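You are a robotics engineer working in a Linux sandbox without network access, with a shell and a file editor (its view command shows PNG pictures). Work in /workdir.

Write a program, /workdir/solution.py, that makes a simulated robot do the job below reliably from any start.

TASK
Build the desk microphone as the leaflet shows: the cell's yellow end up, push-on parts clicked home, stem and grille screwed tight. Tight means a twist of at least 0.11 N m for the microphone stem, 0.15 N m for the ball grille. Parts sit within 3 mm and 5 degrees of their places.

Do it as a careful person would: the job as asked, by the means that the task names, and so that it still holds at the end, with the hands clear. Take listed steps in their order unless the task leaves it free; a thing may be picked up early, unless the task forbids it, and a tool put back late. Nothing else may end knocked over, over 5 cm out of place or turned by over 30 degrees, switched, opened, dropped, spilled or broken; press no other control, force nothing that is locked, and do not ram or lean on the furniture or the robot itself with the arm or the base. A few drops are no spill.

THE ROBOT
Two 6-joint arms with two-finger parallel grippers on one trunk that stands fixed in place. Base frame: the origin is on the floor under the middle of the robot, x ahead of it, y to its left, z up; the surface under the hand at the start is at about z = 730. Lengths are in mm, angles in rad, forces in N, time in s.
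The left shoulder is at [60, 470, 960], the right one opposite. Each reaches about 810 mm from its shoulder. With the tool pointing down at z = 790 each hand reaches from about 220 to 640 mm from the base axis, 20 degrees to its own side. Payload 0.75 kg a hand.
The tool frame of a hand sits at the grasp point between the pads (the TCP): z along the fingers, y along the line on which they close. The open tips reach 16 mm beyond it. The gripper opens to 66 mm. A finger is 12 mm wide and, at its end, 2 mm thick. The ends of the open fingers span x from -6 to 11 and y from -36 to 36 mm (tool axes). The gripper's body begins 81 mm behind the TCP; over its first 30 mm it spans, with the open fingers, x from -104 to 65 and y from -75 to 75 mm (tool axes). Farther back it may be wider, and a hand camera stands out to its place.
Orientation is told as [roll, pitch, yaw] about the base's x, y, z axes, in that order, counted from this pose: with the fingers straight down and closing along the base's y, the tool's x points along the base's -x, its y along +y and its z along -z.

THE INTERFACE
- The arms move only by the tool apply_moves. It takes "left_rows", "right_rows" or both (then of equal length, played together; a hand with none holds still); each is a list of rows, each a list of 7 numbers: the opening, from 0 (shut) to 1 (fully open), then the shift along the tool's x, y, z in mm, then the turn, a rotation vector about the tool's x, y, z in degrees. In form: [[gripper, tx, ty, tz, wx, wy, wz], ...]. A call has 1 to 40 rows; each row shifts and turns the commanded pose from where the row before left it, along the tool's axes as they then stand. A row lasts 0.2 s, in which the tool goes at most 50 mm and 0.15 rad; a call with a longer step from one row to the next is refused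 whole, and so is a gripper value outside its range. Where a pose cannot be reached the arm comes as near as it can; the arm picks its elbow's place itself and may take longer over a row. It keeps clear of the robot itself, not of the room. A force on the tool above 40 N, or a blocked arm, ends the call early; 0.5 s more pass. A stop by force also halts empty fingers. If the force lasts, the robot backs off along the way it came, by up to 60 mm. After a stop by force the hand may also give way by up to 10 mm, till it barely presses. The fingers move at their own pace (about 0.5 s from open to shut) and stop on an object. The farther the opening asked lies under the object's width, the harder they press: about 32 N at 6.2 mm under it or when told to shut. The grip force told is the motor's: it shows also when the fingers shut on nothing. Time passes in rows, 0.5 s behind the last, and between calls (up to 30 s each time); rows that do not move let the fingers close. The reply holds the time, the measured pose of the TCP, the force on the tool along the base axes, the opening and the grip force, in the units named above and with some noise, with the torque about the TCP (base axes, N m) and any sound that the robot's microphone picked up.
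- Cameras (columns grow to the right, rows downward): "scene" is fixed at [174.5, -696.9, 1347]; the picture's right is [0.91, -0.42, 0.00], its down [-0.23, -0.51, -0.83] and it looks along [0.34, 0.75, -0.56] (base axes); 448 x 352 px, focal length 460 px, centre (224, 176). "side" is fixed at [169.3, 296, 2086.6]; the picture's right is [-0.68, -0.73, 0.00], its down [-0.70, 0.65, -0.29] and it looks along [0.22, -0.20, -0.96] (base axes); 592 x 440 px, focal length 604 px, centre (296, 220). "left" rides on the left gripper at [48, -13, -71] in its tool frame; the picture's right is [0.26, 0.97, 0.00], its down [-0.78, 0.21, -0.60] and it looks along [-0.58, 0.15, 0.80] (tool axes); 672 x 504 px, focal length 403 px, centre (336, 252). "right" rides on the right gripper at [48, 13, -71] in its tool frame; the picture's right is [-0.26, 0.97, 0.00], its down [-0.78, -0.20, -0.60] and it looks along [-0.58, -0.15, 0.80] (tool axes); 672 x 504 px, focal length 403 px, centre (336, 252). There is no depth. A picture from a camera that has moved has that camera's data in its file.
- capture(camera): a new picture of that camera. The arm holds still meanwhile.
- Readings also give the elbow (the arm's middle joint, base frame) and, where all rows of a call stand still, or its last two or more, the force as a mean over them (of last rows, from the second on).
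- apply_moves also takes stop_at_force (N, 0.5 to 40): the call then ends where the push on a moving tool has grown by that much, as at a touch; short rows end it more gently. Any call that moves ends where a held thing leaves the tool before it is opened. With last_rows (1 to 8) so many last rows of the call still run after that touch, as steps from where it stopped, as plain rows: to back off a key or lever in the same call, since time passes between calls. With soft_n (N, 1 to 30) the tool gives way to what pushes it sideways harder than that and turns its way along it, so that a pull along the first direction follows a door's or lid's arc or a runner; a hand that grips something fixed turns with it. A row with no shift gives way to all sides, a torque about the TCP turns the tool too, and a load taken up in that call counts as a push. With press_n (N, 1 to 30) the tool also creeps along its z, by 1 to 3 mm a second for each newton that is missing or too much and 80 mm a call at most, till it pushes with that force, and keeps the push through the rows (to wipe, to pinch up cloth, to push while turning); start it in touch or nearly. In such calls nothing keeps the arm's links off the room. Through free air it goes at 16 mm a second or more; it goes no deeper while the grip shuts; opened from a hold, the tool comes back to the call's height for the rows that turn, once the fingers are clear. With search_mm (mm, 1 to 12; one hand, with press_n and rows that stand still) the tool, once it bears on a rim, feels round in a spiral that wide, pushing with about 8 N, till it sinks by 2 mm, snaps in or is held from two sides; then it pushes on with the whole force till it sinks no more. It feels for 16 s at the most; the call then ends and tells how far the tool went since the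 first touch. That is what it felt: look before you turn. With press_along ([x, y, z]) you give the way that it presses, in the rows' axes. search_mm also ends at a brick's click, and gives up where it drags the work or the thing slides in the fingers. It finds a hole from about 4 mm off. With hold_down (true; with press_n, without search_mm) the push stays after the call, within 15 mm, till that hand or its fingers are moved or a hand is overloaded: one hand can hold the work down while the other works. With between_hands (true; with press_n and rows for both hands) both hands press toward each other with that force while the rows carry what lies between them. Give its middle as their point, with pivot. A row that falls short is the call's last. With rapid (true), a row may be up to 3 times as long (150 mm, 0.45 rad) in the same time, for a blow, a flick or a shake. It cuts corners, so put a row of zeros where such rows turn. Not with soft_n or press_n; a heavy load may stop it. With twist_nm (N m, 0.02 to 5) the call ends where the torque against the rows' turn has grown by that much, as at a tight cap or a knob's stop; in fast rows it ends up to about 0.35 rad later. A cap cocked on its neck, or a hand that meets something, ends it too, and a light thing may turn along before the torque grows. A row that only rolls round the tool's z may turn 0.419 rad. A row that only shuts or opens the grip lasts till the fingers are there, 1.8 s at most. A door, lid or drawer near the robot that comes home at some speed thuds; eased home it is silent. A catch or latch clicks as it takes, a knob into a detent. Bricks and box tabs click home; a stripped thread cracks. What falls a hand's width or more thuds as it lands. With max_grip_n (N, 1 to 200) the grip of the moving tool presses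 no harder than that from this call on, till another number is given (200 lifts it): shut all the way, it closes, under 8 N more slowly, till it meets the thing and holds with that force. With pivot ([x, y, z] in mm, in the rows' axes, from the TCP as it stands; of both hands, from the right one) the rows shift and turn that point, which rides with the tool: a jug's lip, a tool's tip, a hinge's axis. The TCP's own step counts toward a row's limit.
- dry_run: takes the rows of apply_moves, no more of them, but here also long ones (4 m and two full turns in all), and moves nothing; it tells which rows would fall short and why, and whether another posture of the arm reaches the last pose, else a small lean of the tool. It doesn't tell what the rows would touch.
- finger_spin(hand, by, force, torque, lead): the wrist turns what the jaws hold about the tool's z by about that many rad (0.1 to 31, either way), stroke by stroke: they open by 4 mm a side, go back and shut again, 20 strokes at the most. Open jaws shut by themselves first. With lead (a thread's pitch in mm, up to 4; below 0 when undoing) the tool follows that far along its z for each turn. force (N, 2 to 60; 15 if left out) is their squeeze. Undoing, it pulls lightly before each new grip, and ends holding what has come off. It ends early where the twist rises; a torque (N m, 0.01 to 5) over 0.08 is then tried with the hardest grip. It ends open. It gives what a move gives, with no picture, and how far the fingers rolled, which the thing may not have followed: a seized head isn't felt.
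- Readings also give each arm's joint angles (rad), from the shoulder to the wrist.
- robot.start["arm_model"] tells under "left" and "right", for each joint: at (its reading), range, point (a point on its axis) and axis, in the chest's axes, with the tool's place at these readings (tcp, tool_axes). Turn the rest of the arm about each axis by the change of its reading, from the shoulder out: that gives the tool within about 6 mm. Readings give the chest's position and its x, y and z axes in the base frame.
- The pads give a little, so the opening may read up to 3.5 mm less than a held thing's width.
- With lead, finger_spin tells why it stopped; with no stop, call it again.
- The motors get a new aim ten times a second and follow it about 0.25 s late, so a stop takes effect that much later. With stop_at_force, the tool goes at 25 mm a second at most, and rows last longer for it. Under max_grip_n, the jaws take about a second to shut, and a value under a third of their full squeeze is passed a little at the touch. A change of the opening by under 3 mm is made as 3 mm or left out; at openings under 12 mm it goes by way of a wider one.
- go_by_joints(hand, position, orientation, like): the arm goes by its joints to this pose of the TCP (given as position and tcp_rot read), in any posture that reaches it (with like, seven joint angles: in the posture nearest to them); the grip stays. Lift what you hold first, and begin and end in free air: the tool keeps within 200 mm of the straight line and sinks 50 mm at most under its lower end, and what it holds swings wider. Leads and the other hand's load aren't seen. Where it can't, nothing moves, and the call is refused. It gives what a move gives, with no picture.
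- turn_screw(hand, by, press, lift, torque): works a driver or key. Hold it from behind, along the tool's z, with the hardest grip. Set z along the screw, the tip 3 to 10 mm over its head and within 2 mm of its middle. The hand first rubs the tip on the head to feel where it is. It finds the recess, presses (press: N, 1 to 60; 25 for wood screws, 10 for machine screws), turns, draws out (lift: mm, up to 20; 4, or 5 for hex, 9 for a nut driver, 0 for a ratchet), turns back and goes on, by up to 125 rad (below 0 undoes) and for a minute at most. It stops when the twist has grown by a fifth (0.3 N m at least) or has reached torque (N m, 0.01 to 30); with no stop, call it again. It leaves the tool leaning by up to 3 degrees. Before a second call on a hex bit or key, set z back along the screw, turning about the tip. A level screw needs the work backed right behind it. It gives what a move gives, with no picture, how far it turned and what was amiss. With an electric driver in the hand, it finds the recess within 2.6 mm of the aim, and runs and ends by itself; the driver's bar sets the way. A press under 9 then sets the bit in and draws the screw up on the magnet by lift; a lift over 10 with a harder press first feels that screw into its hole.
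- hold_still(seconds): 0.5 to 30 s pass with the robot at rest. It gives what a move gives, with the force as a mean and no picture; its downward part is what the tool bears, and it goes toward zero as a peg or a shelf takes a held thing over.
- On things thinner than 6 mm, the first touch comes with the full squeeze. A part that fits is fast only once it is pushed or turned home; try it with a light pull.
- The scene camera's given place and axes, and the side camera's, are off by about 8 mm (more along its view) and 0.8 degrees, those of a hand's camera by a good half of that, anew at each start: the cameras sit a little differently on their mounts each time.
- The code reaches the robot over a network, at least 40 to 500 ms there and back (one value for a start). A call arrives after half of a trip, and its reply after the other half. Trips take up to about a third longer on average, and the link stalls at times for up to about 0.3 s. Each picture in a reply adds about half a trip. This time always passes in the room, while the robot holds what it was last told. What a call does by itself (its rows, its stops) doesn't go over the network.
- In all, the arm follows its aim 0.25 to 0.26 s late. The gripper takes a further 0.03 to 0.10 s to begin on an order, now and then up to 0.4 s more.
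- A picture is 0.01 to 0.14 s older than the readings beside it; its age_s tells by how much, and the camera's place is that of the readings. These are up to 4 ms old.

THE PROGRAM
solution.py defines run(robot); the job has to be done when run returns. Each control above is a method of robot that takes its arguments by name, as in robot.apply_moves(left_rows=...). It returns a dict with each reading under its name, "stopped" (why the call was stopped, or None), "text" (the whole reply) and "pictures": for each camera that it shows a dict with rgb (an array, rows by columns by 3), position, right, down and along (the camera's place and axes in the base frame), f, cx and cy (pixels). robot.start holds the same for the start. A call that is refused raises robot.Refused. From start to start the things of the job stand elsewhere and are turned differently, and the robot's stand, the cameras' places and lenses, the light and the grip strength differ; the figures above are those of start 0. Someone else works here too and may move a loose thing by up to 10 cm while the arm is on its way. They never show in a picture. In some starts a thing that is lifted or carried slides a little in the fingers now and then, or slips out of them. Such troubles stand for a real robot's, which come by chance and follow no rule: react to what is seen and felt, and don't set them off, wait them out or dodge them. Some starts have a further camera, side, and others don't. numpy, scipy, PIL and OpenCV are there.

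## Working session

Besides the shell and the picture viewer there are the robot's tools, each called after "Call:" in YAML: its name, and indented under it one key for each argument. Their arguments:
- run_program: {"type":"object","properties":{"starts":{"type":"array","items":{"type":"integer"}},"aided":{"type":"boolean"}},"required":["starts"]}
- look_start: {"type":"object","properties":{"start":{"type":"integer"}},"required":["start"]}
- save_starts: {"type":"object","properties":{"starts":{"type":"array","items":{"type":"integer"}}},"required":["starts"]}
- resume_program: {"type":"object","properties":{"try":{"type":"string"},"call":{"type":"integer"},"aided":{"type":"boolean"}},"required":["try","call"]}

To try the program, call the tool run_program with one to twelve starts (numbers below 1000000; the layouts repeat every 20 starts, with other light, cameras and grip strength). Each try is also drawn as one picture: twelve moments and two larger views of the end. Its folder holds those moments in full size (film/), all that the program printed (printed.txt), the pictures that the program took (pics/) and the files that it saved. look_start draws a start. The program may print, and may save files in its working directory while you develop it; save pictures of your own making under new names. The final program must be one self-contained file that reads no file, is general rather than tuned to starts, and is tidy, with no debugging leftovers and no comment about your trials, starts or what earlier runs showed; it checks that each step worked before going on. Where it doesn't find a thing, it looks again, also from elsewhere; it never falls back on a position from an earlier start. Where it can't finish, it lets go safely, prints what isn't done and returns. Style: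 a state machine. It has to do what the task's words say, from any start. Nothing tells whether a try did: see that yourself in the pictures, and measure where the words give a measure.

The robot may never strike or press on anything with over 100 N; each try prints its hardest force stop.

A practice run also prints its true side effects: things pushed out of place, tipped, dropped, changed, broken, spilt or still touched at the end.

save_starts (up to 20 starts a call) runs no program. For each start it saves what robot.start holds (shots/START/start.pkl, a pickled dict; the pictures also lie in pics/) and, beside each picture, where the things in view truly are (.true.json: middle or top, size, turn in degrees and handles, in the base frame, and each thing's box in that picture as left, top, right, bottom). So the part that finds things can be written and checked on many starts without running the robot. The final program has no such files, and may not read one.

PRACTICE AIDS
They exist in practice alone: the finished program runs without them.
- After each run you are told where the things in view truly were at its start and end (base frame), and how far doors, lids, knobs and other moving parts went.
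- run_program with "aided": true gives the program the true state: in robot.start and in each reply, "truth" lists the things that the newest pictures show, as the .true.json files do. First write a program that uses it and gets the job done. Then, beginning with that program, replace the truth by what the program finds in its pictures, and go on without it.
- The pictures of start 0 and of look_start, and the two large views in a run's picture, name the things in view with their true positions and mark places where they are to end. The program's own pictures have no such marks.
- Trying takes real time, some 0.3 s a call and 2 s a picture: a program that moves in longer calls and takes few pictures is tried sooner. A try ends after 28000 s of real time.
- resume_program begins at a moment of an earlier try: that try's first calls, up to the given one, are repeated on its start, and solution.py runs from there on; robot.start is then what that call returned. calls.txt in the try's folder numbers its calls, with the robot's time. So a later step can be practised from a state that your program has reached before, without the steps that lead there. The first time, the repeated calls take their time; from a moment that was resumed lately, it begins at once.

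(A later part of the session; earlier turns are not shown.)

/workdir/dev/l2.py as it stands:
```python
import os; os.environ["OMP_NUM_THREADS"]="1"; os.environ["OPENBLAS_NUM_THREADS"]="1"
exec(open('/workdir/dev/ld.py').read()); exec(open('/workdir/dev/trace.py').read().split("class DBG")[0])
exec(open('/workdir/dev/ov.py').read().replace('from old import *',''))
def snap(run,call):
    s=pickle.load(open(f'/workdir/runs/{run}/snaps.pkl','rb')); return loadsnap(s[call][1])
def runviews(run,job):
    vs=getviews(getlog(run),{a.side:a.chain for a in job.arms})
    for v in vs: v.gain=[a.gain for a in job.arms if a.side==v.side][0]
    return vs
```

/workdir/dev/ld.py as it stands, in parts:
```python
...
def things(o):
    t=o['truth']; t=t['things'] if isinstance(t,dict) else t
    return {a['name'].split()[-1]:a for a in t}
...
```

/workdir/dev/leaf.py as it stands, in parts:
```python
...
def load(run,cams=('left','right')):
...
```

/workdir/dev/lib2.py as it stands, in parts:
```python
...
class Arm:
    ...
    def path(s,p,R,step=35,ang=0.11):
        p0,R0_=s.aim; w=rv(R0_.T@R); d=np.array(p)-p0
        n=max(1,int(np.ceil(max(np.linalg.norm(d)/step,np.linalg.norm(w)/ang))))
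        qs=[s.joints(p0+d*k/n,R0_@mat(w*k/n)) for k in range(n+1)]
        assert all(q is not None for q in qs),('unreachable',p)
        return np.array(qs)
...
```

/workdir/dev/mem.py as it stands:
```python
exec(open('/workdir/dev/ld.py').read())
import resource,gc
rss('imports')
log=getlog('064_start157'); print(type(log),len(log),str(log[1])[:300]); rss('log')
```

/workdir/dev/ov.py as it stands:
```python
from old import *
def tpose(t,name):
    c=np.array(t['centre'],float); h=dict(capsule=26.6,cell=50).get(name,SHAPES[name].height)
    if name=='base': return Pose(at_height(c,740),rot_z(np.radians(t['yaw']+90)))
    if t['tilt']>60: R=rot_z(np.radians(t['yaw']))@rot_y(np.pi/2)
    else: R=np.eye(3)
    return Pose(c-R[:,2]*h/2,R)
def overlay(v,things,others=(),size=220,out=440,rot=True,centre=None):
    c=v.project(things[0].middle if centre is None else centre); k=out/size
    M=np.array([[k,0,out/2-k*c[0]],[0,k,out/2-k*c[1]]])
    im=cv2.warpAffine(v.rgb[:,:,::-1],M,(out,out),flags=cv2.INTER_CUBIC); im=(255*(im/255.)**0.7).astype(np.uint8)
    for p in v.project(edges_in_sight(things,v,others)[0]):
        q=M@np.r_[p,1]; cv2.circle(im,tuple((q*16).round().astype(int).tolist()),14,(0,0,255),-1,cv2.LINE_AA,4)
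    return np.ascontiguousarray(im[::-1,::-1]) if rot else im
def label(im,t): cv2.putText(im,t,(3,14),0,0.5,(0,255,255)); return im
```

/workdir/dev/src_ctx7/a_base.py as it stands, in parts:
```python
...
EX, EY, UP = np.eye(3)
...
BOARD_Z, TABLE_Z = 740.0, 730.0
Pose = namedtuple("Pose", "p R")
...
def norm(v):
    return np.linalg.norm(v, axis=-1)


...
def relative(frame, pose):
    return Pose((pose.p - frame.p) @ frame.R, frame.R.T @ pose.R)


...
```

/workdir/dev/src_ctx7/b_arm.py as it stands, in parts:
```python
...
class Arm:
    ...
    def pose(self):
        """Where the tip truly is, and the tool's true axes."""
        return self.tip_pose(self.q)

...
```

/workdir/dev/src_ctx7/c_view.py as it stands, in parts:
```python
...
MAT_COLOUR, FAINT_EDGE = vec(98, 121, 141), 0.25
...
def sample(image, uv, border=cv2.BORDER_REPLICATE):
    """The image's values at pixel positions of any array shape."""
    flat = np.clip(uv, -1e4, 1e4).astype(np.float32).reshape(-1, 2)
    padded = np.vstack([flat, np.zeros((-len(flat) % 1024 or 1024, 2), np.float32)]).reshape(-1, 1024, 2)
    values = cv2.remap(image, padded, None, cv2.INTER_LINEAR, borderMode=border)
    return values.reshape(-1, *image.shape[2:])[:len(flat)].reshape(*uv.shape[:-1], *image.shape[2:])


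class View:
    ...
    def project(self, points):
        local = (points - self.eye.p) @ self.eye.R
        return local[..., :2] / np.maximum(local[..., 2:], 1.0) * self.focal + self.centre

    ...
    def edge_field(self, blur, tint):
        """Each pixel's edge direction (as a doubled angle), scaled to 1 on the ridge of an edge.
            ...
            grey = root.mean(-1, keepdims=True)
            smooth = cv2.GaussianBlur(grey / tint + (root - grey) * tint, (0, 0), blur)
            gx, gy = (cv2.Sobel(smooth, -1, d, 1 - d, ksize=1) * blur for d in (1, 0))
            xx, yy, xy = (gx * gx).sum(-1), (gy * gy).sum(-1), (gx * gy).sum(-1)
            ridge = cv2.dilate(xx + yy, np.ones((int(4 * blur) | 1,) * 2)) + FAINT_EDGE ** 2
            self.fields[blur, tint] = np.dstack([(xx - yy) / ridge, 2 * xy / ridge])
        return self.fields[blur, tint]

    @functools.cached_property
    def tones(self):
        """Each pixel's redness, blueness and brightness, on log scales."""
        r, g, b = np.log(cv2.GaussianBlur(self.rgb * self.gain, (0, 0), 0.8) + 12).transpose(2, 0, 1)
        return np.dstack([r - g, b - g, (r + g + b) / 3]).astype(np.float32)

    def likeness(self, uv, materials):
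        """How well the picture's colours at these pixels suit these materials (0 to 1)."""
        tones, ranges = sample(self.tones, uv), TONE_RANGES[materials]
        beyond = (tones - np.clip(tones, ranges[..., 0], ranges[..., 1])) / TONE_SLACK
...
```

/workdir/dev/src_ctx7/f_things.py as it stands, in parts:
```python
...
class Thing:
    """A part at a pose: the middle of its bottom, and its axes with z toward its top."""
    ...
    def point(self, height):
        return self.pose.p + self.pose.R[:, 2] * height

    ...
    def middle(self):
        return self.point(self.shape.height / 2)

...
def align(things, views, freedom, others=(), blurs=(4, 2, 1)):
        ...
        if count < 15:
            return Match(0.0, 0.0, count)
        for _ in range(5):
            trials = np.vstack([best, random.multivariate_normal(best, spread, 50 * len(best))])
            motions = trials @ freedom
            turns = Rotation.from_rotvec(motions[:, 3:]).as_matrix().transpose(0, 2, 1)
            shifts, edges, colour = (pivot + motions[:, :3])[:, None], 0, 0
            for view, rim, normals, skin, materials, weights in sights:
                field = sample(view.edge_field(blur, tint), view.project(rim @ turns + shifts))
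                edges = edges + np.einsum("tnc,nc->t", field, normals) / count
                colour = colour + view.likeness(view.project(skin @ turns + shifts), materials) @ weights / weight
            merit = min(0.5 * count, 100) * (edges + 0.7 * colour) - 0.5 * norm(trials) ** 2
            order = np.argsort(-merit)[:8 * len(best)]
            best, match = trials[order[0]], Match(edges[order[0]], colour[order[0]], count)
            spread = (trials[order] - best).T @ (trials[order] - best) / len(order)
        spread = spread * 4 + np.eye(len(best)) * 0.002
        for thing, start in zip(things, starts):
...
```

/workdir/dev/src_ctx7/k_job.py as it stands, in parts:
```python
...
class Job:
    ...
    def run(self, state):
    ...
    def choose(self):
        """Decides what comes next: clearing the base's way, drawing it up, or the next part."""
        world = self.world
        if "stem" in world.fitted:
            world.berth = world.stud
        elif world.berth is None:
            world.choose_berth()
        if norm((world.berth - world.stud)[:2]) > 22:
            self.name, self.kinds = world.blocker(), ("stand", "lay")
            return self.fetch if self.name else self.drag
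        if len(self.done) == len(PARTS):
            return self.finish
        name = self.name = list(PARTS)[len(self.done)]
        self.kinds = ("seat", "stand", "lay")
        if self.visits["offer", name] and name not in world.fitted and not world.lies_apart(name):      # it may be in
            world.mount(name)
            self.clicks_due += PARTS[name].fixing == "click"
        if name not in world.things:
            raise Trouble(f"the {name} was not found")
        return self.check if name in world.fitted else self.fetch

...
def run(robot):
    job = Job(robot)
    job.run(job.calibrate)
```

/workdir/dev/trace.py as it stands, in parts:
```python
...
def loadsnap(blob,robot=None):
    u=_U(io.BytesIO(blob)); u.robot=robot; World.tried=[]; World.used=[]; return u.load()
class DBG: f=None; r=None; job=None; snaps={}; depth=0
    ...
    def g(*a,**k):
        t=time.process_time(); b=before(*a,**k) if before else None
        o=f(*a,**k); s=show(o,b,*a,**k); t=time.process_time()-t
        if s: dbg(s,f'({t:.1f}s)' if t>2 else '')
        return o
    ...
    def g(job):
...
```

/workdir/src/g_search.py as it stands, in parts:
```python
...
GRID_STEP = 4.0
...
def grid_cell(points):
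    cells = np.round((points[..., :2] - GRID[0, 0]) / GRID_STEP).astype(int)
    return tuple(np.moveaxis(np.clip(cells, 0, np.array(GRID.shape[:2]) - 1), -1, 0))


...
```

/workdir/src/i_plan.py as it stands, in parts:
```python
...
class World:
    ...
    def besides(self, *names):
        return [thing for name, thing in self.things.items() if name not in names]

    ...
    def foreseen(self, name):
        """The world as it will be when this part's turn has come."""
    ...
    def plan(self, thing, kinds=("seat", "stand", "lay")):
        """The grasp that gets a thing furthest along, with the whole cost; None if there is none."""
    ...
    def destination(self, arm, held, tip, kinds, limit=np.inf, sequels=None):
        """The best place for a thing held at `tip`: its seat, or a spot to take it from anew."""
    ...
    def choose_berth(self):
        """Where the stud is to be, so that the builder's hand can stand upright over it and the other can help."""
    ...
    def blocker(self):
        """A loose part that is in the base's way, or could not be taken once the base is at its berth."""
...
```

```bash
cd /workdir && rm -rf dev/src_ctx8 && cp -r src dev/src_ctx8 && python - <<'EOF'
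import re
p='src/i_plan.py'; s=open(p).read()
s+='''
    def at_brink(self):
        """A loose part that lies where a short roll would take it off the mat, and that can be fetched from there."""
        for thing in sorted(self.besides(*self.fitted), key=lambda thing: -thing.shape.radius):
            roll = 2 * thing.shape.radius * np.cross(UP, thing.pose.R[:, 2])
            ends = self.board.inset[grid_cell(thing.middle + np.array([roll, -roll]))]
            if thing.lying and ends.min() < GRID_STEP < ends.max() and self.plan(thing, ("stand", "lay")):
                return thing.name
        return None
'''
open(p,'w').write(s)
p='src/k_job.py'; s=open(p).read()
old='''        """Decides what comes next: clearing the base's way, drawing it up, or the next part."""
        world = self.world
        if "stem" in world.fitted:
            world.berth = world.stud
        elif world.berth is None:
            world.choose_berth()
        if norm((world.berth - world.stud)[:2]) > 22:
            self.name, self.kinds = world.blocker(), ("stand", "lay")
            return self.fetch if self.name else self.drag
'''
new='''        """Decides what comes next: securing a part, clearing the base's way, drawing it up, or the next part."""
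        world = self.world
        if "stem" in world.fitted:
            world.berth = world.stud
        elif world.berth is None:
            world.choose_berth()
        self.name, self.kinds = None if self.done else world.at_brink(), ("stand", "lay")
        if self.name:
            return self.fetch
        if norm((world.berth - world.stud)[:2]) > 22:
            self.name = world.blocker()
            return self.fetch if self.name else self.drag
'''
assert old in s
open(p,'w').write(s.replace(old,new))
EOF
cat dev/ld.py; cat dev/mk.sh; cat dev/rolled.txt | head -80; ls runs | tail -30; cat src/e_shapes.py | sed -n 55,111p
```

```text
import sys,glob,pickle,os,time
for f in sorted(glob.glob('/workdir/src/*.py')): exec(compile(open(f).read(),f,'exec'))
np.set_printoptions(suppress=True,linewidth=220,precision=2)
def things(o):
    t=o['truth']; t=t['things'] if isinstance(t,dict) else t
    return {a['name'].split()[-1]:a for a in t}
def getlog(run): return pickle.load(open(f'/workdir/runs/{run}/log.pkl','rb'))
class Fake: pass
def armat(o,side,start=None):
    l=Fake(); l.readings=dict(o,pictures={side:dict(position=EX,right=EX,down=EY,along=UP)}); A=Arm(l,side)
    A.read.camera=Chain(side).camera
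    if start and side in start.get('pictures',{}): l2=Fake(); l2.readings=start; A.read.camera=Arm(l2,side).read.camera
    return A
def tile(ims,cols,out='/workdir/v/a.png'):
    h=max(i.shape[0] for i in ims); w=max(i.shape[1] for i in ims)
    ims=[cv2.copyMakeBorder(i,0,h-i.shape[0],0,w-i.shape[1],0) for i in ims]
    while len(ims)%cols: ims.append(ims[0]*0)
    cv2.imwrite(out,np.vstack([np.hstack(ims[r:r+cols]) for r in range(0,len(ims),cols)]))
def getviews(log,chains=None):
    out=[]; TR={}
    for i,e in enumerate(log):
        if 'left_position' in e['out']: last=e['out']
        if e['out'].get('truth'): TR={**TR,**things(e['out'])}
        if e['name']=='capture':
            for c,p in e['out']['pictures'].items():
                if c not in('left','right'): continue
                p=dict(p); p['rgb']=cv2.imdecode(p['png'],1)[:,:,::-1]
                A=armat(last,c,log[0]['out']); A.link.call=lambda *a,**k:{'pictures':{c:p}}
                if chains: A.chain=chains[c]
                v=A.look(); v.i=i; v.truth=TR; v.seen=things(e['out']) if e['out'].get('truth') else {}; out.append(v)
    return out
def static_truth(s):
    import json
    T={}
    for f in glob.glob(f'/workdir/shots/{s%20}/pics/*.true.json'):
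        for t in json.load(open(f))['things']: T[t['name'].split()[-1]]=t
    return T
#!/bin/bash
# usage: mk.sh [extra python line ...]
cd /workdir; cat src/*.py dev/wrap.py dev/trace.py > solution.py
for l in "$@"; do echo "$l" >> solution.py; done
python -m pyflakes solution.py 2>/dev/null | head; python -c "import ast;ast.parse(open('solution.py').read())"
_g=World.grasps
def _rolled(w,t):
    gs=[g for g in _g(w,t) if g.cost<np.inf]
    want=[g._replace(cost=g.cost%9) for g in gs if abs(np.degrees(np.arcsin(abs(g.R[2,1])))-ROLLS[t.name])<2] if abs(t.pose.R[2,2])<0.5 else []
    return want or gs
World.grasps=_rolled
STOP=lambda n,j: n=='fetch' and j.name=='cell' and 'barrel' in j.done
066_start2008
066_start2009
066_start2010
066_start2011
066_start2012
066_start2013
066_start2014
067_start2015
067_start2016
067_start2017
067_start2018
067_start2019
067_start2020
067_start2023
068_start3001
068_start3002
068_start3003
068_start3004
068_start3005
068_start3006
068_start3007
068_start3008
068_start3009
068_start3010
068_start3011
068_start3012
069_start3010
070_start3010
071_start3010
072_start3010
        """Points on, and directions of, the creases and outlines that face an eye."""
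        def facing(strip, rz, angle):
            return np.sum(revolve(self.normals[strip], angle) * (eye - revolve(rz, angle)), -1) > 0

        points, directions = [], []
        for i, (a, b) in enumerate(zip(self.outline, self.outline[1:])):
            j = (i + 1) % len(self.normals)
            angle = np.arange(0, 2 * np.pi, spacing / max(b[0], 0.1)) if b[0] else np.zeros(0)
            sharp = self.normals[i] @ self.normals[j] < 0.75 or self.materials[i] != self.materials[j]
            angle = angle[facing(i, b, angle) * 1 + facing(j, b, angle) == 1 if not sharp
                          else facing(i, b, angle) | facing(j, b, angle)]
            points.append(revolve(b, angle))
            directions.append(revolve(vec(1, 0), angle + np.pi / 2))
            out, up = self.normals[i]
            cosine = (a[0] - up * (eye[2] - a[1]) / out) / max(norm(eye[:2]), 1e-6) if out > 0 else 2
            if abs(cosine) < 1:
                count = int(norm(b - a) / spacing + 0.7)
                rz = a + (b - a) * (np.arange(count)[:, None] + 0.5) / max(count, 1)
                for angle in bearing(eye) + np.arccos(cosine) * vec(1, -1):
                    points.append(revolve(rz, np.full(count, angle)))
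                    directions.append(revolve(unit(b - a), np.full(count, angle)))
        return np.vstack(points), np.vstack(directions)


def revolve(rz, angle):
    r, z = rz[..., 0], rz[..., 1]
    return np.stack([r * np.cos(angle), r * np.sin(angle), z + 0 * angle], -1)


def ball(radius, middle, degrees, material):
    return [(radius * np.cos(a), middle + radius * np.sin(a), material) for a in np.radians(degrees)]


SHAPES = {
    "cap": Shape((0, 0), (4.2, 0, "dark"), (11, 0, "green"), (11, 13.1, "green"), (9.4, 16, "green"),
                 (0, 16, "green")),
    "knob": Shape((0, 0), (3.1, 0, "dark"), (10.9, 0, "grey"), (10.3, 13.5, "knurl"), (9.3, 16.5, "knurl"),
                  (8.5, 17, "knurl"), (0, 17, "mirror")),
    "stem": Shape((0, 0), (10.5, 0, "steel"), (10.5, 60, "steel"), (7.5, 60, "steel"), (7.5, 70.5, "steel"),
                  (6.2, 72, "steel"), (0, 72, "steel")),
    "barrel": Shape((0, 0), (7.7, 0, "dark"), (13.7, 0, "blue"), (15, 10, "blue"), (16, 60, "blue"),
                    (12.4, 60, "blue"), (12.4, 79, "steel"), (11, 80, "steel"), (9.4, 80, "steel"),
                    (9.4, 86.1, "steel"), (8.7, 87, "steel"), (7.4, 87, "steel"), (0, 87, "dark")),
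    "cell": Shape((0, 0), (7, 0, "mirror"), (7, 36, "grey"), (7, 48.5, "yellow"), (0, 48.5, "yellow")),
    "ring": Shape((13, 0), (17.4, 0, "orange"), (17.4, 10, "orange"), (13, 10, "orange"), (13, 0, "orange")),
    "capsule": Shape((0, 1), (9.4, 1, "gilt"), (9.4, 0, "gilt"), (11.95, 0, "gilt"), (11.95, 23.9, "brass"),
                     (10.5, 27, "brass"), (9.7, 27, "brass"), (8.9, 28.9, "dark"), (0, 28.9, "slate")),
    "grille": Shape((0, 0), (12.7, 0, "dark"), (16.5, 0, "steel"), (16.5, 13.3, "mirror"),
                    *ball(24, 30.8, range(-38, 0, 9), "mesh"), (24.9, 29.8, "steel"), (24.9, 33, "steel"),
                    (23.9, 33, "steel"), *ball(24, 30.8, range(18, 91, 9), "mesh")),
    "base": Shape((0, 0), (70, 0, "dark"), (70, 13, "dark"), (67, 19, "slate"), (59.5, 24, "slate"),
                  (0, 24, "slate")),
    "stud": Shape((0, 0), (4.8, 0, "steel"), (4.8, 10, "steel"), (3.9, 11, "steel"), (3.9, 12, "white"),
                  (0, 12, "white")),
    "talk post": Shape((0, 0), (4, 0, "steel"), (4, 7, "steel"), (3, 8, "white"), (0, 8, "white")),
    "gain post": Shape((0, 1), (3, 1, "steel"), (3, 10, "steel"), (2, 11, "white"), (0, 11, "white")),
}
```

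```bash
cd /workdir && cat > dev/brink.py <<'EOF'
exec(open('/workdir/dev/l2.py').read())
import sys,glob
from multiprocessing import Pool
def one(run):
    cv2.setNumThreads(1)
    try:
        S=pickle.load(open(f'/workdir/runs/{run}/snaps.pkl','rb'))
        k=min(k for k in S if S[k][0]=='choose'); job=loadsnap(S[k][1]); W=job.world
        if job.done or len(W.things)<9: return None
    except Exception as e: return None
    if not hasattr(W.board,'bumps'): W.board.bumps=np.zeros((0,3))
    W.choose_berth(); out=[]
    for t in W.besides('base'):
        if t.lying:
            roll = 2 * t.shape.radius * np.cross(UP, t.pose.R[:, 2])
            e=W.board.inset[grid_cell(t.middle + np.array([roll,0*roll, -roll]))]
            if e.min()<25: out.append(f"{t.name} at {t.middle[:2].round()} inset {e.round()}")
    t0=time.process_time(); b=W.at_brink(); dt=time.process_time()-t0
    s=''
    if b:
        t=W.things[b]; g=W.plan(t,("stand","lay"))
        held = Thing(b, relative(Pose(g.point - g.R @ g.tip, g.R), t.pose))
        pl=W.destination(g.arm,held,g.tip,("stand","lay"))
        g2=W.foreseen(b).plan(W.things[b])
        s=f"{g.arm.side} cost {g.cost:.1f} -> {pl.kind} {pl.point.round()} berth {W.berth[:2].round()} base {W.things['base'].pose.p[:2].round()} (later cost {g2.cost if g2 else None}) {dt:.1f}s"
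    return int(run.split('start')[1])%20, f'{run} {out} => {b} {s}'
runs=sorted(os.path.basename(os.path.dirname(f)) for f in glob.glob('/workdir/runs/*/snaps.pkl') if f.split('/')[3]>='030')
with Pool(2) as p:
    R=[r for r in p.imap(one,runs) if r]
for r in sorted(R): print(r[0],r[1])
EOF
timeout 560 python dev/brink.py
```

```text
multiprocessing.pool.RemoteTraceback: 
"""
Traceback (most recent call last):
  File "/workdir/dev/brink.py", line 18, in one
    t0=time.process_time(); b=W.at_brink(); dt=time.process_time()-t0
                              ~~~~~~~~~~^^
  File "/workdir/src/i_plan.py", line 255, in at_brink
    if thing.lying and ends.min() < GRID_STEP < ends.max() and self.plan(thing, ("stand", "lay")):
                                                               ~~~~~~~~~^^^^^^^^^^^^^^^^^^^^^^^^^
  File "/workdir/src/i_plan.py", line 156, in plan
    for grasp in sorted(self.grasps(thing), key=lambda grasp: grasp.cost):
                 ~~~~~~^^^^^^^^^^^^^^^^^^^^^^^^^^^^^^^^^^^^^^^^^^^^^^^^^^
  File "/workdir/src/i_plan.py", line 135, in grasps
    points = np.vstack([points, self.board.rim])
                                ^^^^^^^^^^^^^^
AttributeError: 'Board' object has no attribute 'rim'
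"""

The above exception was the direct cause of the following exception:

Traceback (most recent call last):
  File "/workdir/dev/brink.py", line 29, in <module>
    R=[r for r in p.imap(one,runs) if r]
                  ~~~~~~^^^^^^^^^^
AttributeError: 'Board' object has no attribute 'rim'
```

```bash
cd /workdir && sed -i "s/^    W.choose_berth(); out=\[\]/    W.board.rim=lifted(GRID[(W.board.inset > GRID_STEP) \& (W.board.inset < 7 * GRID_STEP)], BOARD_Z)\n    if not hasattr(W,'used'): W.used=[]\n    W.choose_berth(); out=[]/" dev/brink.py && timeout 560 python dev/brink.py
```

```text
0 034_start0 [] => None 
0 039_start20 [] => None 
1 037_start21 ['barrel at [301. 256.] inset [ 48.  16. -20.]'] => barrel left cost 12.5 -> lay [340. 228. 758.] berth [342.  64.] base [ 422. -100.] (later cost 12.259195933930537) 0.3s
1 039_start41 ['barrel at [301. 257.] inset [ 48.  16. -20.]'] => barrel left cost 12.5 -> lay [340. 228. 758.] berth [334.  64.] base [ 422. -100.] (later cost 12.264661454521743) 0.3s
2 037_start22 [] => None 
2 046_start62 [] => None 
2 047_start62 [] => None 
2 058_start2 [] => None 
2 059_start2 [] => None 
3 034_start3 ['stem at [349. 306.] inset [28. 20.  8.]'] => None 
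3 039_start23 [] => None 
3 041_start43 ['stem at [348. 306.] inset [28. 20.  8.]'] => None 
3 043_start63 ['stem at [352. 304.] inset [32. 20.  8.]'] => None 
3 056_start63 [] => None 
3 057_start63 [] => None 
4 037_start24 ['barrel at [323. 233.] inset [68. 44. 20.]'] => None 
4 042_start44 ['barrel at [323. 232.] inset [64. 40. 16.]'] => None 
4 064_start1004 ['barrel at [323. 233.] inset [64. 40. 16.]'] => None 
5 037_start25 [] => None 
5 045_start105 [] => None 
5 046_start105 [] => None 
5 058_start5 [] => None 
5 059_start5 [] => None 
6 034_start6 [] => None 
6 035_start6 [] => None 
6 041_start46 [] => None 
6 046_start66 [] => None 
7 037_start27 ['stem at [320. 461.] inset [ 4. 12. 20.]'] => None 
7 042_start47 ['stem at [323. 462.] inset [ 4. 12. 16.]'] => None 
8 034_start8 ['barrel at [474. 442.] inset [-4. 28. 60.]'] => barrel left cost 4.0 -> stand [256. 192. 793.] berth [310.  80.] base [427. 100.] (later cost 3.540584765114143) 0.5s
8 039_start28 ['barrel at [475. 441.] inset [ 4. 32. 60.]'] => None 
8 042_start48 ['barrel at [475. 442.] inset [-4. 28. 60.]'] => barrel left cost 4.0 -> stand [256. 192. 793.] berth [310.  80.] base [427. 100.] (later cost 3.540704395265796) 0.5s
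8 043_start48 ['barrel at [475. 442.] inset [-4. 32. 60.]'] => barrel left cost 4.0 -> stand [256. 192. 793.] berth [310.  80.] base [427. 100.] (later cost 3.5402146810804833) 0.5s
9 038_start9 ['barrel at [382. 289.] inset [56. 36. 12.]'] => None 
10 038_start10 ['barrel at [421. 471.] inset [-36.  -4.  32.]'] => barrel left cost 3.6 -> stand [292. 228. 793.] berth [342.  64.] base [416.  99.] (later cost 3.565137483675309) 0.4s
11 030_start11 [] => None 
11 031_start11 [] => None 
11 032_start11 [] => None 
11 033_start11 [] => None 
11 038_start11 [] => None 
12 034_start12 ['stem at [562. 371.] inset [-20.   4.  28.]'] => stem left cost 12.0 -> lay [460. 240. 752.] berth [406.  80.] base [526.   2.] (later cost 12.037933405185273) 0.1s
12 037_start12 ['stem at [563. 370.] inset [-20.   8.  28.]'] => stem left cost 12.0 -> lay [460. 240. 752.] berth [406.  80.] base [527.   1.] (later cost 12.035092821363145) 0.1s
12 041_start52 ['stem at [562. 370.] inset [-16.  12.  32.]'] => stem left cost 12.0 -> lay [460. 240. 752.] berth [406.  80.] base [527.   1.] (later cost 12.036040687433372) 0.1s
13 038_start13 ['stem at [417. 326.] inset [-16.   4.  24.]'] => stem left cost 3.9 -> stand [352. 204. 792.] berth [310.  40.] base [425. -51.] (later cost 3.9272956468799043) 0.4s
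14 038_start14 ['barrel at [436. 311.] inset [ 32.  12. -12.]'] => barrel left cost 3.7 -> stand [268. 204. 793.] berth [310.  40.] base [421. -51.] (later cost 3.6575769338969435) 0.5s
14 043_start74 ['barrel at [437. 309.] inset [ 32.  12. -12.]'] => barrel left cost 3.7 -> stand [268. 204. 793.] berth [310.  40.] base [422. -53.] (later cost 3.655812590324193) 0.4s
15 038_start15 [] => None 
16 038_start16 ['stem at [423. 371.] inset [-8.  4. 16.]'] => stem left cost 5.7 -> stand [256. 204. 792.] berth [310.  48.] base [427.   2.] (later cost 5.533290319645753) 0.6s
17 039_start17 ['stem at [449. 238.] inset [20. 36. 56.]'] => None 
17 050_start117 ['stem at [449. 238.] inset [16. 32. 48.]'] => None 
17 056_start117 ['stem at [448. 239.] inset [16. 32. 48.]'] => None 
17 064_start157 ['stem at [449. 237.] inset [20. 36. 52.]'] => None 
18 039_start18 [] => None 
19 037_start19 [] => None 
19 039_start39 ['knob at [371. 343.] inset [-16. -20. -20.]'] => None 
19 041_start59 [] => None 
19 042_start79 ['knob at [370. 342.] inset [  8. -20. -40.]'] => knob left cost 24.4 -> lay [316. 204. 753.] berth [302.  40.] base [420. -48.] (later cost 24.44508813289646) 0.2s
19 043_start79 ['knob at [370. 343.] inset [  8. -20. -40.]'] => knob left cost 24.4 -> lay [316. 204. 753.] berth [302.  40.] base [420. -48.] (later cost 24.41568132884254) 0.2s
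19 050_start119 ['knob at [371. 343.] inset [-16. -20. -20.]'] => None 
19 056_start119 ['knob at [371. 342.] inset [-16. -16. -12.]'] => None 
```

```bash
cd /workdir && cat src/c_view.py src/d_calib.py && grep -n "BOARD_Z\b.*=" src/a_base.py; cat dev/mem.py; free -m
```

```text
# ---------------------------------------------------------------- pictures

MAT_COLOUR, FAINT_EDGE = vec(98, 121, 141), 0.25
MATERIALS = {           # ranges of redness, blueness and brightness (see View.tones)
    "mat": ((-0.22, -0.16), (0.11, 0.17), (4.2, 5.4)),
    "wood": ((0.13, 0.22), (-0.35, -0.19), (4.5, 5.6)),
    "green": ((-1.4, -0.45), (-0.8, -0.25), (3.0, 5.6)),
    "blue": ((-0.5, -0.15), (0.25, 0.55), (3.0, 5.3)),
    "orange": ((0.28, 0.9), (-1.2, -0.25), (3.3, 5.5)),
    "yellow": ((0.0, 0.3), (-1.7, -0.47), (3.8, 5.6)),
    "brass": ((0.0, 0.4), (-1.4, -0.45), (3.4, 4.8)),
    "gilt": ((0.0, 0.7), (-1.5, -0.35), (3.2, 5.6)),
    "dark": ((-0.17, 0.12), (-0.25, 0.15), (2.0, 4.05)),
    "knurl": ((-0.15, 0.15), (-0.2, 0.15), (2.0, 4.25)),
    "grey": ((-0.12, 0.1), (-0.15, 0.11), (2.6, 4.7)),
    "slate": ((-0.05, 0.05), (-0.02, 0.09), (4.0, 4.75)),
    "white": ((-0.05, 0.06), (-0.05, 0.05), (4.8, 6.0)),
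    "steel": ((-0.09, 0.1), (-0.14, 0.07), (4.2, 6.0)),
    "mesh": ((-0.04, 0.07), (-0.04, 0.07), (3.9, 5.4)),
    "mirror": ((-0.09, 0.1), (-0.14, 0.09), (4.9, 6.0)),        # where it faces the ceiling
}
TONE_RANGES, TONE_SLACK = np.float32(list(MATERIALS.values())), np.float32([0.035, 0.04, 0.15])
MAT, WOOD, *PART_MATERIALS, MIRROR = range(len(MATERIALS))


def finger_corners(width, depth):
    """Corners of the +y finger's cross-section this far behind its end (tool axes)."""
    return np.array([[x, width / 2 + y, FINGER_END - depth]
                     for x in (8.06 + 0.206 * depth, -1.75 - 0.349 * depth)
                     for y in (0.096 * depth, 2.07 + 0.429 * depth)])


def sample(image, uv, border=cv2.BORDER_REPLICATE):
    """The image's values at pixel positions of any array shape."""
    flat = np.clip(uv, -1e4, 1e4).astype(np.float32).reshape(-1, 2)
    padded = np.vstack([flat, np.zeros((-len(flat) % 1024 or 1024, 2), np.float32)]).reshape(-1, 1024, 2)
    values = cv2.remap(image, padded, None, cv2.INTER_LINEAR, borderMode=border)
    return values.reshape(-1, *image.shape[2:])[:len(flat)].reshape(*uv.shape[:-1], *image.shape[2:])


class View:
    """A hand camera's picture and the arm posture that it was taken in."""

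    def __init__(self, picture, chain, q, width, gain):
        self.rgb = np.ascontiguousarray(picture["rgb"], np.uint8)
        self.focal, self.centre = picture["f"], vec(picture["cx"], picture["cy"]) - 0.5
        self.q, self.width, self.gain, self.fields = q, width, gain, {}
        self.place(chain)

    def place(self, chain):
        """Sets the camera's pose by these kinematics and masks the hand's own fingers."""
        self.side, self.eye, self.tool = chain.side, chain.eye(self.q), chain.tool(self.q)
        self.unhidden = np.full(self.rgb.shape[:2], 255, np.uint8)
        root = vec(29, self.width / 2 + 30, -46)
        corners = np.vstack([finger_corners(self.width, 0), finger_corners(self.width, 68), root])
        for mirror in (1, -1):
            self.cover(self.tool.p + corners * (1, mirror, 1) @ self.tool.R.T)

    def cover(self, points):
        """Masks the hull of these points."""
        outline = cv2.convexHull(self.project(points).round().astype(np.int32))
        self.unhidden = cv2.polylines(cv2.fillConvexPoly(self.unhidden.copy(), outline, 0), [outline], True, 0, 7)

    def from_tool(self):
        """This view with the tool's axes in place of the base's."""
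        view = copy.copy(self)
        view.eye, view.tool = relative(self.tool, self.eye), Pose(np.zeros(3), np.eye(3))
        return view

    def project(self, points):
        local = (points - self.eye.p) @ self.eye.R
        return local[..., :2] / np.maximum(local[..., 2:], 1.0) * self.focal + self.centre

    def shows(self, uv):
        return sample(self.unhidden, uv, cv2.BORDER_CONSTANT) == 255

    def edge_field(self, blur, tint):
        """Each pixel's edge direction (as a doubled angle), scaled to 1 on the ridge of an edge.

        With `tint` over 1, changes of hue count for more and those of brightness for less.
        """
        if (blur, tint) not in self.fields:
            root = np.sqrt(np.float32(self.rgb * self.gain + 20))
            grey = root.mean(-1, keepdims=True)
            smooth = cv2.GaussianBlur(grey / tint + (root - grey) * tint, (0, 0), blur)
            gx, gy = (cv2.Sobel(smooth, -1, d, 1 - d, ksize=1) * blur for d in (1, 0))
            xx, yy, xy = (gx * gx).sum(-1), (gy * gy).sum(-1), (gx * gy).sum(-1)
            ridge = cv2.dilate(xx + yy, np.ones((int(4 * blur) | 1,) * 2)) + FAINT_EDGE ** 2
            self.fields[blur, tint] = np.dstack([(xx - yy) / ridge, 2 * xy / ridge])
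        return self.fields[blur, tint]

    def tones(self):
        """Each pixel's redness, blueness and brightness, on log scales."""
        r, g, b = np.log(cv2.GaussianBlur(self.rgb * self.gain, (0, 0), 0.8) + 12).transpose(2, 0, 1)
        return np.dstack([r - g, b - g, (r + g + b) / 3]).astype(np.float32)

    def likeness(self, uv, materials):
        """How well the picture's colours at these pixels suit these materials (0 to 1)."""
        tones, ranges = sample(self.tones, uv), TONE_RANGES[materials]
        beyond = (tones - np.clip(tones, ranges[..., 0], ranges[..., 1])) / TONE_SLACK
        return np.exp(-0.5 * np.einsum("...c,...c->...", beyond, beyond))


def white_balance(views):
    """The gain that gives the mat in one camera's pictures its known colour."""
    pixels = np.vstack([view.rgb[::6, ::6][view.unhidden[::6, ::6] > 0] for view in views]).astype(float)
    r, g, b = pixels.T
    bluish = (b > 1.2 * r) & (b < 1.9 * r) & (g > 50)
    if bluish.sum() < 1000:
        raise Trouble("the mat was not seen")
    return MAT_COLOUR / np.median(pixels[bluish], 0)


# ------------------------------------------------------------- calibration
# The leaflet is flat and rich in detail.  Marks matched between pictures of it,
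# from varied postures of both arms, give the errors of joints and mounts.

LEAFLET_LEAN, LEAFLET_SIZE, LEAFLET_FOOT_Z = np.radians(30), (420.0, 297.0), 746.0
LEAFLET_AXES = rot_y(LEAFLET_LEAN) @ np.array([-EY, UP, -EX]).T      # across, up the sheet, facing
ERROR_SPREAD = np.repeat([0.006, 0.04, 6, 0.07, 4, 0.008], [2, 1, 3, 5, 3, 3])


def sheet_points(foot_x, coordinates):
    return vec(foot_x, 0, LEAFLET_FOOT_Z) + coordinates @ LEAFLET_AXES[:, :2].T


def flatten(view, foot_x):
    """The view as seen square on to the leaflet's plane: grey image, mask and source pixels."""
    grid = np.stack(np.meshgrid(np.arange(-400, 400, 0.8), np.arange(-50, 360, 0.8)), -1)
    uv = view.project(sheet_points(foot_x, grid))
    grey = sample(cv2.cvtColor(view.rgb, cv2.COLOR_RGB2GRAY), uv)
    mask = cv2.erode(view.shows(uv).astype(np.uint8), np.ones((13, 13)))
    white = np.percentile(grey[mask > 0], 90) if mask.any() else 255
    return np.clip(grey * (230.0 / max(white, 20)), 0, 255).astype(np.uint8), mask, uv.astype(np.float32)


def match_marks(views, foot_x, tolerance):
    """Rows [view a, view b, pixel in a, pixel in b] of marks that lie on one plane."""
    sift, matcher, marks, rows = cv2.SIFT_create(700), cv2.BFMatcher(), [], []
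    for view in views:
        grey, mask, uv = flatten(view, foot_x)
        keys, descriptors = sift.detectAndCompute(grey, mask)
        places = np.array([k.pt for k in keys]).reshape(-1, 2) - 0.25
        marks.append((places, descriptors, sample(uv, places)))
    for a, b in itertools.combinations(range(len(views)), 2):
        if min(len(marks[a][0]), len(marks[b][0])) < 20:
            continue
        pairs = np.array([(m.queryIdx, m.trainIdx) for m, n in matcher.knnMatch(marks[a][1], marks[b][1], k=2)
                          if m.distance < 0.75 * n.distance]).reshape(-1, 2)
        if len(pairs) < 15:
            continue
        _, agree = cv2.findHomography(marks[a][0][pairs[:, 0]], marks[b][0][pairs[:, 1]], cv2.RANSAC, tolerance)
        if agree is not None and agree.sum() >= 15:
            pairs = pairs[agree.ravel() > 0]
            pairs = pairs[::len(pairs) // 60 + 1]
            rows += [[a, b, *marks[a][2][i], *marks[b][2][j]] for i, j in pairs]
    return np.array(rows).reshape(-1, 6)


def calibrate(views):
    """Returns both arms' chains and the middle of the leaflet's foot."""
    def chains(x):
        return {"left": Chain("left", x[:17] * ERROR_SPREAD), "right": Chain("right", x[17:34] * ERROR_SPREAD)}

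    def trace(x):
        """Each mark's place on the leaflet by its first view, and its error in the second."""
        arms = chains(x)
        places, axes = map(np.array, zip(*[arms[view.side].eye(view.q) for view in views]))
        rays = np.einsum("nij,nj->ni", axes[first], directions)
        height = (places[first] - sheet_points(x[34], np.zeros(2))) @ LEAFLET_AXES[:, 2]
        points = places[first] - rays * (height / (rays @ LEAFLET_AXES[:, 2]))[:, None]
        local = np.einsum("nij,ni->nj", axes[second], points - places[second])
        return points, local[:, :2] / local[:, 2:] * focal - (marks[:, 4:] - centre)

    def misfit(x):
        return trace(x)[1]

    x, focal, centre = np.r_[np.zeros(34), 570], views[0].focal, views[0].centre
    for tolerance, scales in ((2.0, (50, 5, 1)), (1.5, (0.5,))):
        marks = match_marks(views, x[34], tolerance)
        if len(marks) < 300:
            raise Trouble("the leaflet was not seen well enough to calibrate the arms")
        first, second = marks[:, :2].T.astype(int)
        directions = np.c_[(marks[:, 2:4] - centre) / focal, np.ones(len(marks))]
        for scale in scales:
            for _ in range(3):
                weight = 0.5 / np.sqrt(1 + (norm(misfit(x)) / scale) ** 2)[:, None] / scale
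                x = least_squares(lambda x: np.r_[(misfit(x) * weight).ravel(), x[:34]], x,
                                  method="lm", max_nfev=3 * len(x)).x
        for view in views:
            view.place(chains(x)[view.side])
    if np.median(norm(misfit(x))) > 1.0:
        raise Trouble("the calibration does not fit the pictures")
    return chains(x), vec(x[34], np.percentile(trace(x)[0][norm(misfit(x)) < 1, 1], [0.5, 99.5]).mean())
28:BOARD_Z, TABLE_Z = 740.0, 730.0
exec(open('/workdir/dev/ld.py').read())
import resource,gc
rss('imports')
log=getlog('064_start157'); print(type(log),len(log),str(log[1])[:300]); rss('log')
               total        used        free      shared  buff/cache   available
Mem:            3984         370        2862          13        1000        3614
Swap:              0           0           0
```

```bash
cd /workdir && python - <<'EOF'
p='src/i_plan.py'; s=open(p).read()
i=s.index('    def at_brink(self):')
s=s[:i]+'''    def at_brink(self):
        """A loose part that lies where a short roll would take it off the mat, and that can be fetched from there."""
        for thing in sorted(self.besides(*self.fitted), key=lambda thing: -thing.shape.radius):
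            on_mat = thing.lying and thing.middle[2] > BOARD_Z + thing.shape.radius / 2
            roll = 2 * thing.shape.radius * np.cross(UP, thing.pose.R[:, 2])
            margin = self.board.inset[grid_cell(thing.middle + np.array([roll, -roll]))].min()
            if on_mat and margin < GRID_STEP and self.plan(thing, ("stand", "lay")):
                return thing.name
        return None
'''
open(p,'w').write(s)
EOF
timeout 300 python dev/brink.py | grep -v "\[\] => None" | cut -c1-150; sed -n 1,60p src/b_arm.py; sed -n 1,40p src/a_base.py; cat dev/wrap.py
```

```text
1 037_start21 ['barrel at [301. 256.] inset [ 48.  16. -20.]'] => barrel left cost 12.5 -> lay [340. 228. 758.] berth [342.  64.] base [ 422. -100.] (
1 039_start41 ['barrel at [301. 257.] inset [ 48.  16. -20.]'] => barrel left cost 12.5 -> lay [340. 228. 758.] berth [334.  64.] base [ 422. -100.] (
3 034_start3 ['stem at [349. 306.] inset [28. 20.  8.]'] => None 
3 041_start43 ['stem at [348. 306.] inset [28. 20.  8.]'] => None 
3 043_start63 ['stem at [352. 304.] inset [32. 20.  8.]'] => None 
4 037_start24 ['barrel at [323. 233.] inset [68. 44. 20.]'] => None 
4 042_start44 ['barrel at [323. 232.] inset [64. 40. 16.]'] => None 
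4 064_start1004 ['barrel at [323. 233.] inset [64. 40. 16.]'] => None 
7 037_start27 ['stem at [320. 461.] inset [ 4. 12. 20.]'] => None 
7 042_start47 ['stem at [323. 462.] inset [ 4. 12. 16.]'] => None 
8 034_start8 ['barrel at [474. 442.] inset [-4. 28. 60.]'] => barrel left cost 4.0 -> stand [256. 192. 793.] berth [310.  80.] base [427. 100.] (later
8 039_start28 ['barrel at [475. 441.] inset [ 4. 32. 60.]'] => None 
8 042_start48 ['barrel at [475. 442.] inset [-4. 28. 60.]'] => barrel left cost 4.0 -> stand [256. 192. 793.] berth [310.  80.] base [427. 100.] (late
8 043_start48 ['barrel at [475. 442.] inset [-4. 32. 60.]'] => barrel left cost 4.0 -> stand [256. 192. 793.] berth [310.  80.] base [427. 100.] (late
9 038_start9 ['barrel at [382. 289.] inset [56. 36. 12.]'] => None 
10 038_start10 ['barrel at [421. 471.] inset [-36.  -4.  32.]'] => barrel left cost 3.6 -> stand [292. 228. 793.] berth [342.  64.] base [416.  99.] (
12 034_start12 ['stem at [562. 371.] inset [-20.   4.  28.]'] => stem left cost 12.0 -> lay [460. 240. 752.] berth [406.  80.] base [526.   2.] (later
12 037_start12 ['stem at [563. 370.] inset [-20.   8.  28.]'] => stem left cost 12.0 -> lay [460. 240. 752.] berth [406.  80.] base [527.   1.] (later
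12 041_start52 ['stem at [562. 370.] inset [-16.  12.  32.]'] => stem left cost 12.0 -> lay [460. 240. 752.] berth [406.  80.] base [527.   1.] (later
13 038_start13 ['stem at [417. 326.] inset [-16.   4.  24.]'] => stem left cost 3.9 -> stand [352. 204. 792.] berth [310.  40.] base [425. -51.] (late
14 038_start14 ['barrel at [436. 311.] inset [ 32.  12. -12.]'] => barrel left cost 3.7 -> stand [268. 204. 793.] berth [310.  40.] base [421. -51.] (
14 043_start74 ['barrel at [437. 309.] inset [ 32.  12. -12.]'] => barrel left cost 3.7 -> stand [268. 204. 793.] berth [310.  40.] base [422. -53.] (
16 038_start16 ['stem at [423. 371.] inset [-8.  4. 16.]'] => stem left cost 5.7 -> stand [256. 204. 792.] berth [310.  48.] base [427.   2.] (later c
17 039_start17 ['stem at [449. 238.] inset [20. 36. 56.]'] => None 
17 050_start117 ['stem at [449. 238.] inset [16. 32. 48.]'] => None 
17 056_start117 ['stem at [448. 239.] inset [16. 32. 48.]'] => None 
17 064_start157 ['stem at [449. 237.] inset [20. 36. 52.]'] => None 
19 039_start39 ['knob at [371. 343.] inset [-16. -20. -20.]'] => None 
19 042_start79 ['knob at [370. 342.] inset [  8. -20. -40.]'] => None 
19 043_start79 ['knob at [370. 343.] inset [  8. -20. -40.]'] => None 
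19 050_start119 ['knob at [371. 343.] inset [-16. -20. -20.]'] => None 
19 056_start119 ['knob at [371. 342.] inset [-16. -16. -12.]'] => None 


# ------------------------------------------------------------------ motion

HARDEST_READING = 35.0          # N; a push ends here, short of the robot's own stop
SURE_TOUCH = 20.0               # N; more than the joints' friction shows


def camera_pose(picture):
    return Pose(np.array(picture["position"]), np.array([picture[k] for k in ("right", "down", "along")]).T)


class Link:
    """The robot and its newest readings; `clicks` counts the fits heard to snap in and not to pop out."""

    def __init__(self, robot):
        self.robot, self.readings, self.clicks = robot, robot.start, 0

    def call(self, control, **arguments):
        try:
            reply = getattr(self.robot, control)(**arguments)
        except self.robot.Refused as refusal:
            raise Trouble(f"{control} was refused: {refusal}")
        if "left_position" in reply:
            self.readings = reply
        heard = str(reply.get("heard") or "")
        self.clicks += heard.count("snap") - heard.count("pop")
        return reply


class Arm:
    """One arm, steered in joint space against the sag and friction of its joints.

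    `tip` is the point, fixed in the tool, that the moves place; `aim` holds the
    joint angles last commanded and `goal` the pose that they were meant to give.
    `held` is the thing in the fingers, with its pose in the tool's axes.
    """

    def __init__(self, link, side):
        self.link, self.side, self.held = link, side, None
        self.read = self.chain = Chain(side)
        self.tip, self.trim, self.gain = np.zeros(3), np.zeros(6), np.ones(3)
        self.opening = min(self.width, FULL_OPENING)
        self.aim, self.goal, self.aim_known = self.q, self.pose, False
        self.read.camera = relative(self.pose, camera_pose(link.readings["pictures"][side]))

    def reading(self, name):
        return np.array(self.link.readings[f"{self.side}_{name}"], float)

    @property
    def width(self):
        return float(self.reading("width"))

    @property
    def q(self):
        """The joint readings, sharpened by the finer reading of the TCP's pose."""
        q = np.delete(self.reading("joint angles"), 2)
        p, R = self.read.tool(q)
        axes = tool_axes(*np.degrees(self.reading("tcp_rot")))
        weight = 1 / np.repeat([50, 0.6], 3)
"""Builds the desk microphone with two soft-jointed arms and their hand cameras.

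The program is a state machine (class Job).  It calibrates both arms on the
leaflet, finds the parts, draws the base to where a hand can stand upright
over it, and fits the parts in the leaflet's order.  Every state checks its
result by sight, sound or touch before the next one begins.

Lengths are in mm, angles in rad unless named degrees, forces in N.
"""
import contextlib
import copy
import functools
import itertools
from collections import Counter, namedtuple

import cv2
import numpy as np
from scipy.ndimage import maximum_filter1d
from scipy.optimize import least_squares
from scipy.spatial import ConvexHull, cKDTree
from scipy.spatial.transform import Rotation


# ---------------------------------------------------------------- geometry

EX, EY, UP = np.eye(3)
DOWNWARD = np.diag([-1.0, 1.0, -1.0])       # tool axes with the fingers down
BOARD_Z, TABLE_Z = 740.0, 730.0

Pose = namedtuple("Pose", "p R")


class Trouble(Exception):
    """A step did not work; the state machine decides what follows."""


class Stopped(Trouble):
    """The robot ended a move early."""




import pickle, time
np.set_printoptions(suppress=True,linewidth=220,precision=2)
TR={}
def things(o):
    t=o['truth']; t=t['things'] if isinstance(t,dict) else t
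    return {a['name'].split()[-1]:a for a in t}
class Log:
    def __init__(s,robot):
        s.r=robot; s.log=[]; s.start=robot.start; s.Refused=robot.Refused; s.add('start',{},robot.start)
    def add(s,n,k,o):
        d={a:b for a,b in o.items() if a!='pictures'}
        d['pictures']={c:{**{a:b for a,b in p.items() if a!='rgb'},'png':cv2.imencode('.png',p['rgb'][:,:,::-1])[1]} for c,p in o.get('pictures',{}).items() if c in ('left','right')}
        s.log.append(dict(name=n,args=k,out=d))
        if o.get('truth'): TR.update(things(o))
    def __getattr__(s,n):
        f=getattr(s.r,n)
        def g(**k):
            o=f(**k); s.add(n,k,o)
            return o
        return g
    def save(s): pickle.dump(s.log,open('log.pkl','wb'))
```

```bash
cd /workdir && grep -n "edge_field" src/*.py && python - <<'EOF'
p='src/c_view.py'; s=open(p).read()
old=s[s.index('    def edge_field(self, blur, tint):'):s.index('    @functools.cached_property\n    def tones')]
new='''    def edge_field(self, uv, blur, tint):
        """The edge direction (as a doubled angle) at these pixels, scaled to 1 on the ridge of an edge.

        With `tint` over 1, changes of hue count for more and those of brightness for less.
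        """
        if (blur, tint) not in self.fields:
            root = np.sqrt(np.float32(self.rgb * self.gain + 20))
            grey = root.mean(-1, keepdims=True)
            smooth = cv2.GaussianBlur(grey / tint + (root - grey) * tint, (0, 0), blur)
            gx, gy = (cv2.Sobel(smooth, -1, d, 1 - d, ksize=1) * blur for d in (1, 0))
            xx, yy, xy = (gx * gx).sum(-1), (gy * gy).sum(-1), (gx * gy).sum(-1)
            ridge = cv2.dilate(xx + yy, np.ones((int(4 * blur) | 1,) * 2)) + FAINT_EDGE ** 2
            field = np.dstack([(xx - yy) / ridge, 2 * xy / ridge])
            self.fields[blur, tint] = np.uint8(127 * field + 128.5)         # as bytes, to spare memory
        return (sample(self.fields[blur, tint], uv) - np.float32(128)) / 127

'''
open(p,'w').write(s.replace(old,new))
p='src/f_things.py'; s=open(p).read()
old='field = sample(view.edge_field(blur, tint), view.project(rim @ turns + shifts))'
assert old in s
open(p,'w').write(s.replace(old,'field = view.edge_field(view.project(rim @ turns + shifts), blur, tint)'))
EOF
(timeout 500 python dev/mem.py src 064_start1004 > /tmp/m1.txt &  timeout 500 python dev/mem.py src 064_start157 > /tmp/m2.txt; wait); timeout 300 python dev/mem.py dev/src_ctx8 064_start157 > /tmp/m3.txt; cat /tmp/m1.txt; tail -12 /tmp/m2.txt;  tail -12 /tmp/m3.txt
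```

```text
src/c_view.py:79:    def edge_field(self, blur, tint):
src/f_things.py:110:                field = sample(view.edge_field(blur, tint), view.project(rim @ turns + shifts))
imports                      now 94 peak 94 1s
log                          now 175 peak 180 1s
match_marks                  now 208 peak 299 5s
match_marks                  now 206 peak 299 10s
calibrate                    now 206 peak 299 11s
job.calibrate                now 253 peak 326 12s
search barrel                now 276 peak 326 20s
search grille                now 300 peak 326 27s
search stem                  now 300 peak 326 32s
search ring                  now 305 peak 326 34s
search cap                   now 305 peak 326 38s
search cell                  now 305 peak 326 43s
search capsule               now 305 peak 326 48s
search knob                  now 307 peak 326 53s
identify                     now 307 peak 326 53s
[[(1, 1), (1.5, 1), (1.5, 2), (2, 1), (2, 2), (3, 1), (4, 1), (4, 2)], [(1, 1), (1.5, 1), (1.5, 2), (2, 1), (2, 2), (3, 1), (4, 1), (4, 2)], [(1, 1), (1.5, 1), (1.5, 2), (2, 1), (2, 2), (3, 1), (4, 1), (4, 2)]] 73
base [ 423.52 -100.38  752.69] [0. 0. 1.]
barrel [322.59 232.73 757.17] [-0.72 -0.69 -0.01]
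grille [ 430.41 -448.5   769.32] [0. 0. 1.]
stem [421.11  81.59 750.96] [-0.48  0.88  0.  ]
ring [ 387.49 -350.44  745.13] [0. 0. 1.]
cap [458.25 224.57 748.44] [0. 0. 1.]
cell [467.79  21.53 764.51] [0. 0. 1.]
capsule [ 291.61 -385.11  753.5 ] [0. 0. 1.]
knob [452.23 275.31 748.37] [0. 0. 1.]
freed                        now 219 peak 326 53s
choose                       now 220 peak 326 53s
[[(1, 1), (1.5, 1), (2, 1), (3, 1), (4, 1)], [(1, 1), (1, 2), (1.5, 1), (1.5, 2), (2, 1), (2, 2), (3, 1), (4, 1), (4, 2)], [(1, 1), (1.5, 1), (1.5, 2), (2, 1), (2, 2), (3, 1), (4, 1), (4, 2)]] 68
base [ 424.25 -100.15  752.43] [0. 0. 1.]
barrel [414.87 169.02 756.48] [-0.73  0.68  0.01]
grille [ 375.98 -222.41  769.53] [0. 0. 1.]
stem [448.91 237.36 750.28] [0.77 0.63 0.  ]
ring [ 502.41 -388.31  744.19] [0. 0. 1.]
cap [318.27 -80.94 747.85] [0. 0. 1.]
cell [336.49  12.01 764.11] [0. 0. 1.]
capsule [300.2  -38.88 752.79] [0. 0. 1.]
knob [527.31 165.83 749.05] [0. 0. 1.]
freed                        now 275 peak 327 51s
choose                       now 275 peak 327 51s
[[(1, 1), (1.5, 1), (2, 1), (3, 1), (4, 1)], [(1, 1), (1, 2), (1.5, 1), (1.5, 2), (2, 1), (2, 2), (3, 1), (4, 1), (4, 2)], [(1, 1), (1.5, 1), (1.5, 2), (2, 1), (2, 2), (3, 1), (4, 1), (4, 2)]] 68
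base [ 424.26 -100.18  752.43] [0. 0. 1.]
barrel [414.91 169.06 756.38] [-0.73  0.68  0.01]
grille [ 375.89 -222.33  769.72] [0. 0. 1.]
stem [448.98 237.37 750.17] [0.78 0.63 0.  ]
ring [ 502.43 -388.31  744.16] [0. 0. 1.]
cap [318.27 -80.95 747.84] [0. 0. 1.]
cell [336.49  11.99 764.15] [0. 0. 1.]
capsule [300.66 -38.61 753.52] [0. 0. 1.]
knob [527.33 165.83 749.  ] [0. 0. 1.]
freed                        now 219 peak 460 52s
choose                       now 219 peak 460 52s
```

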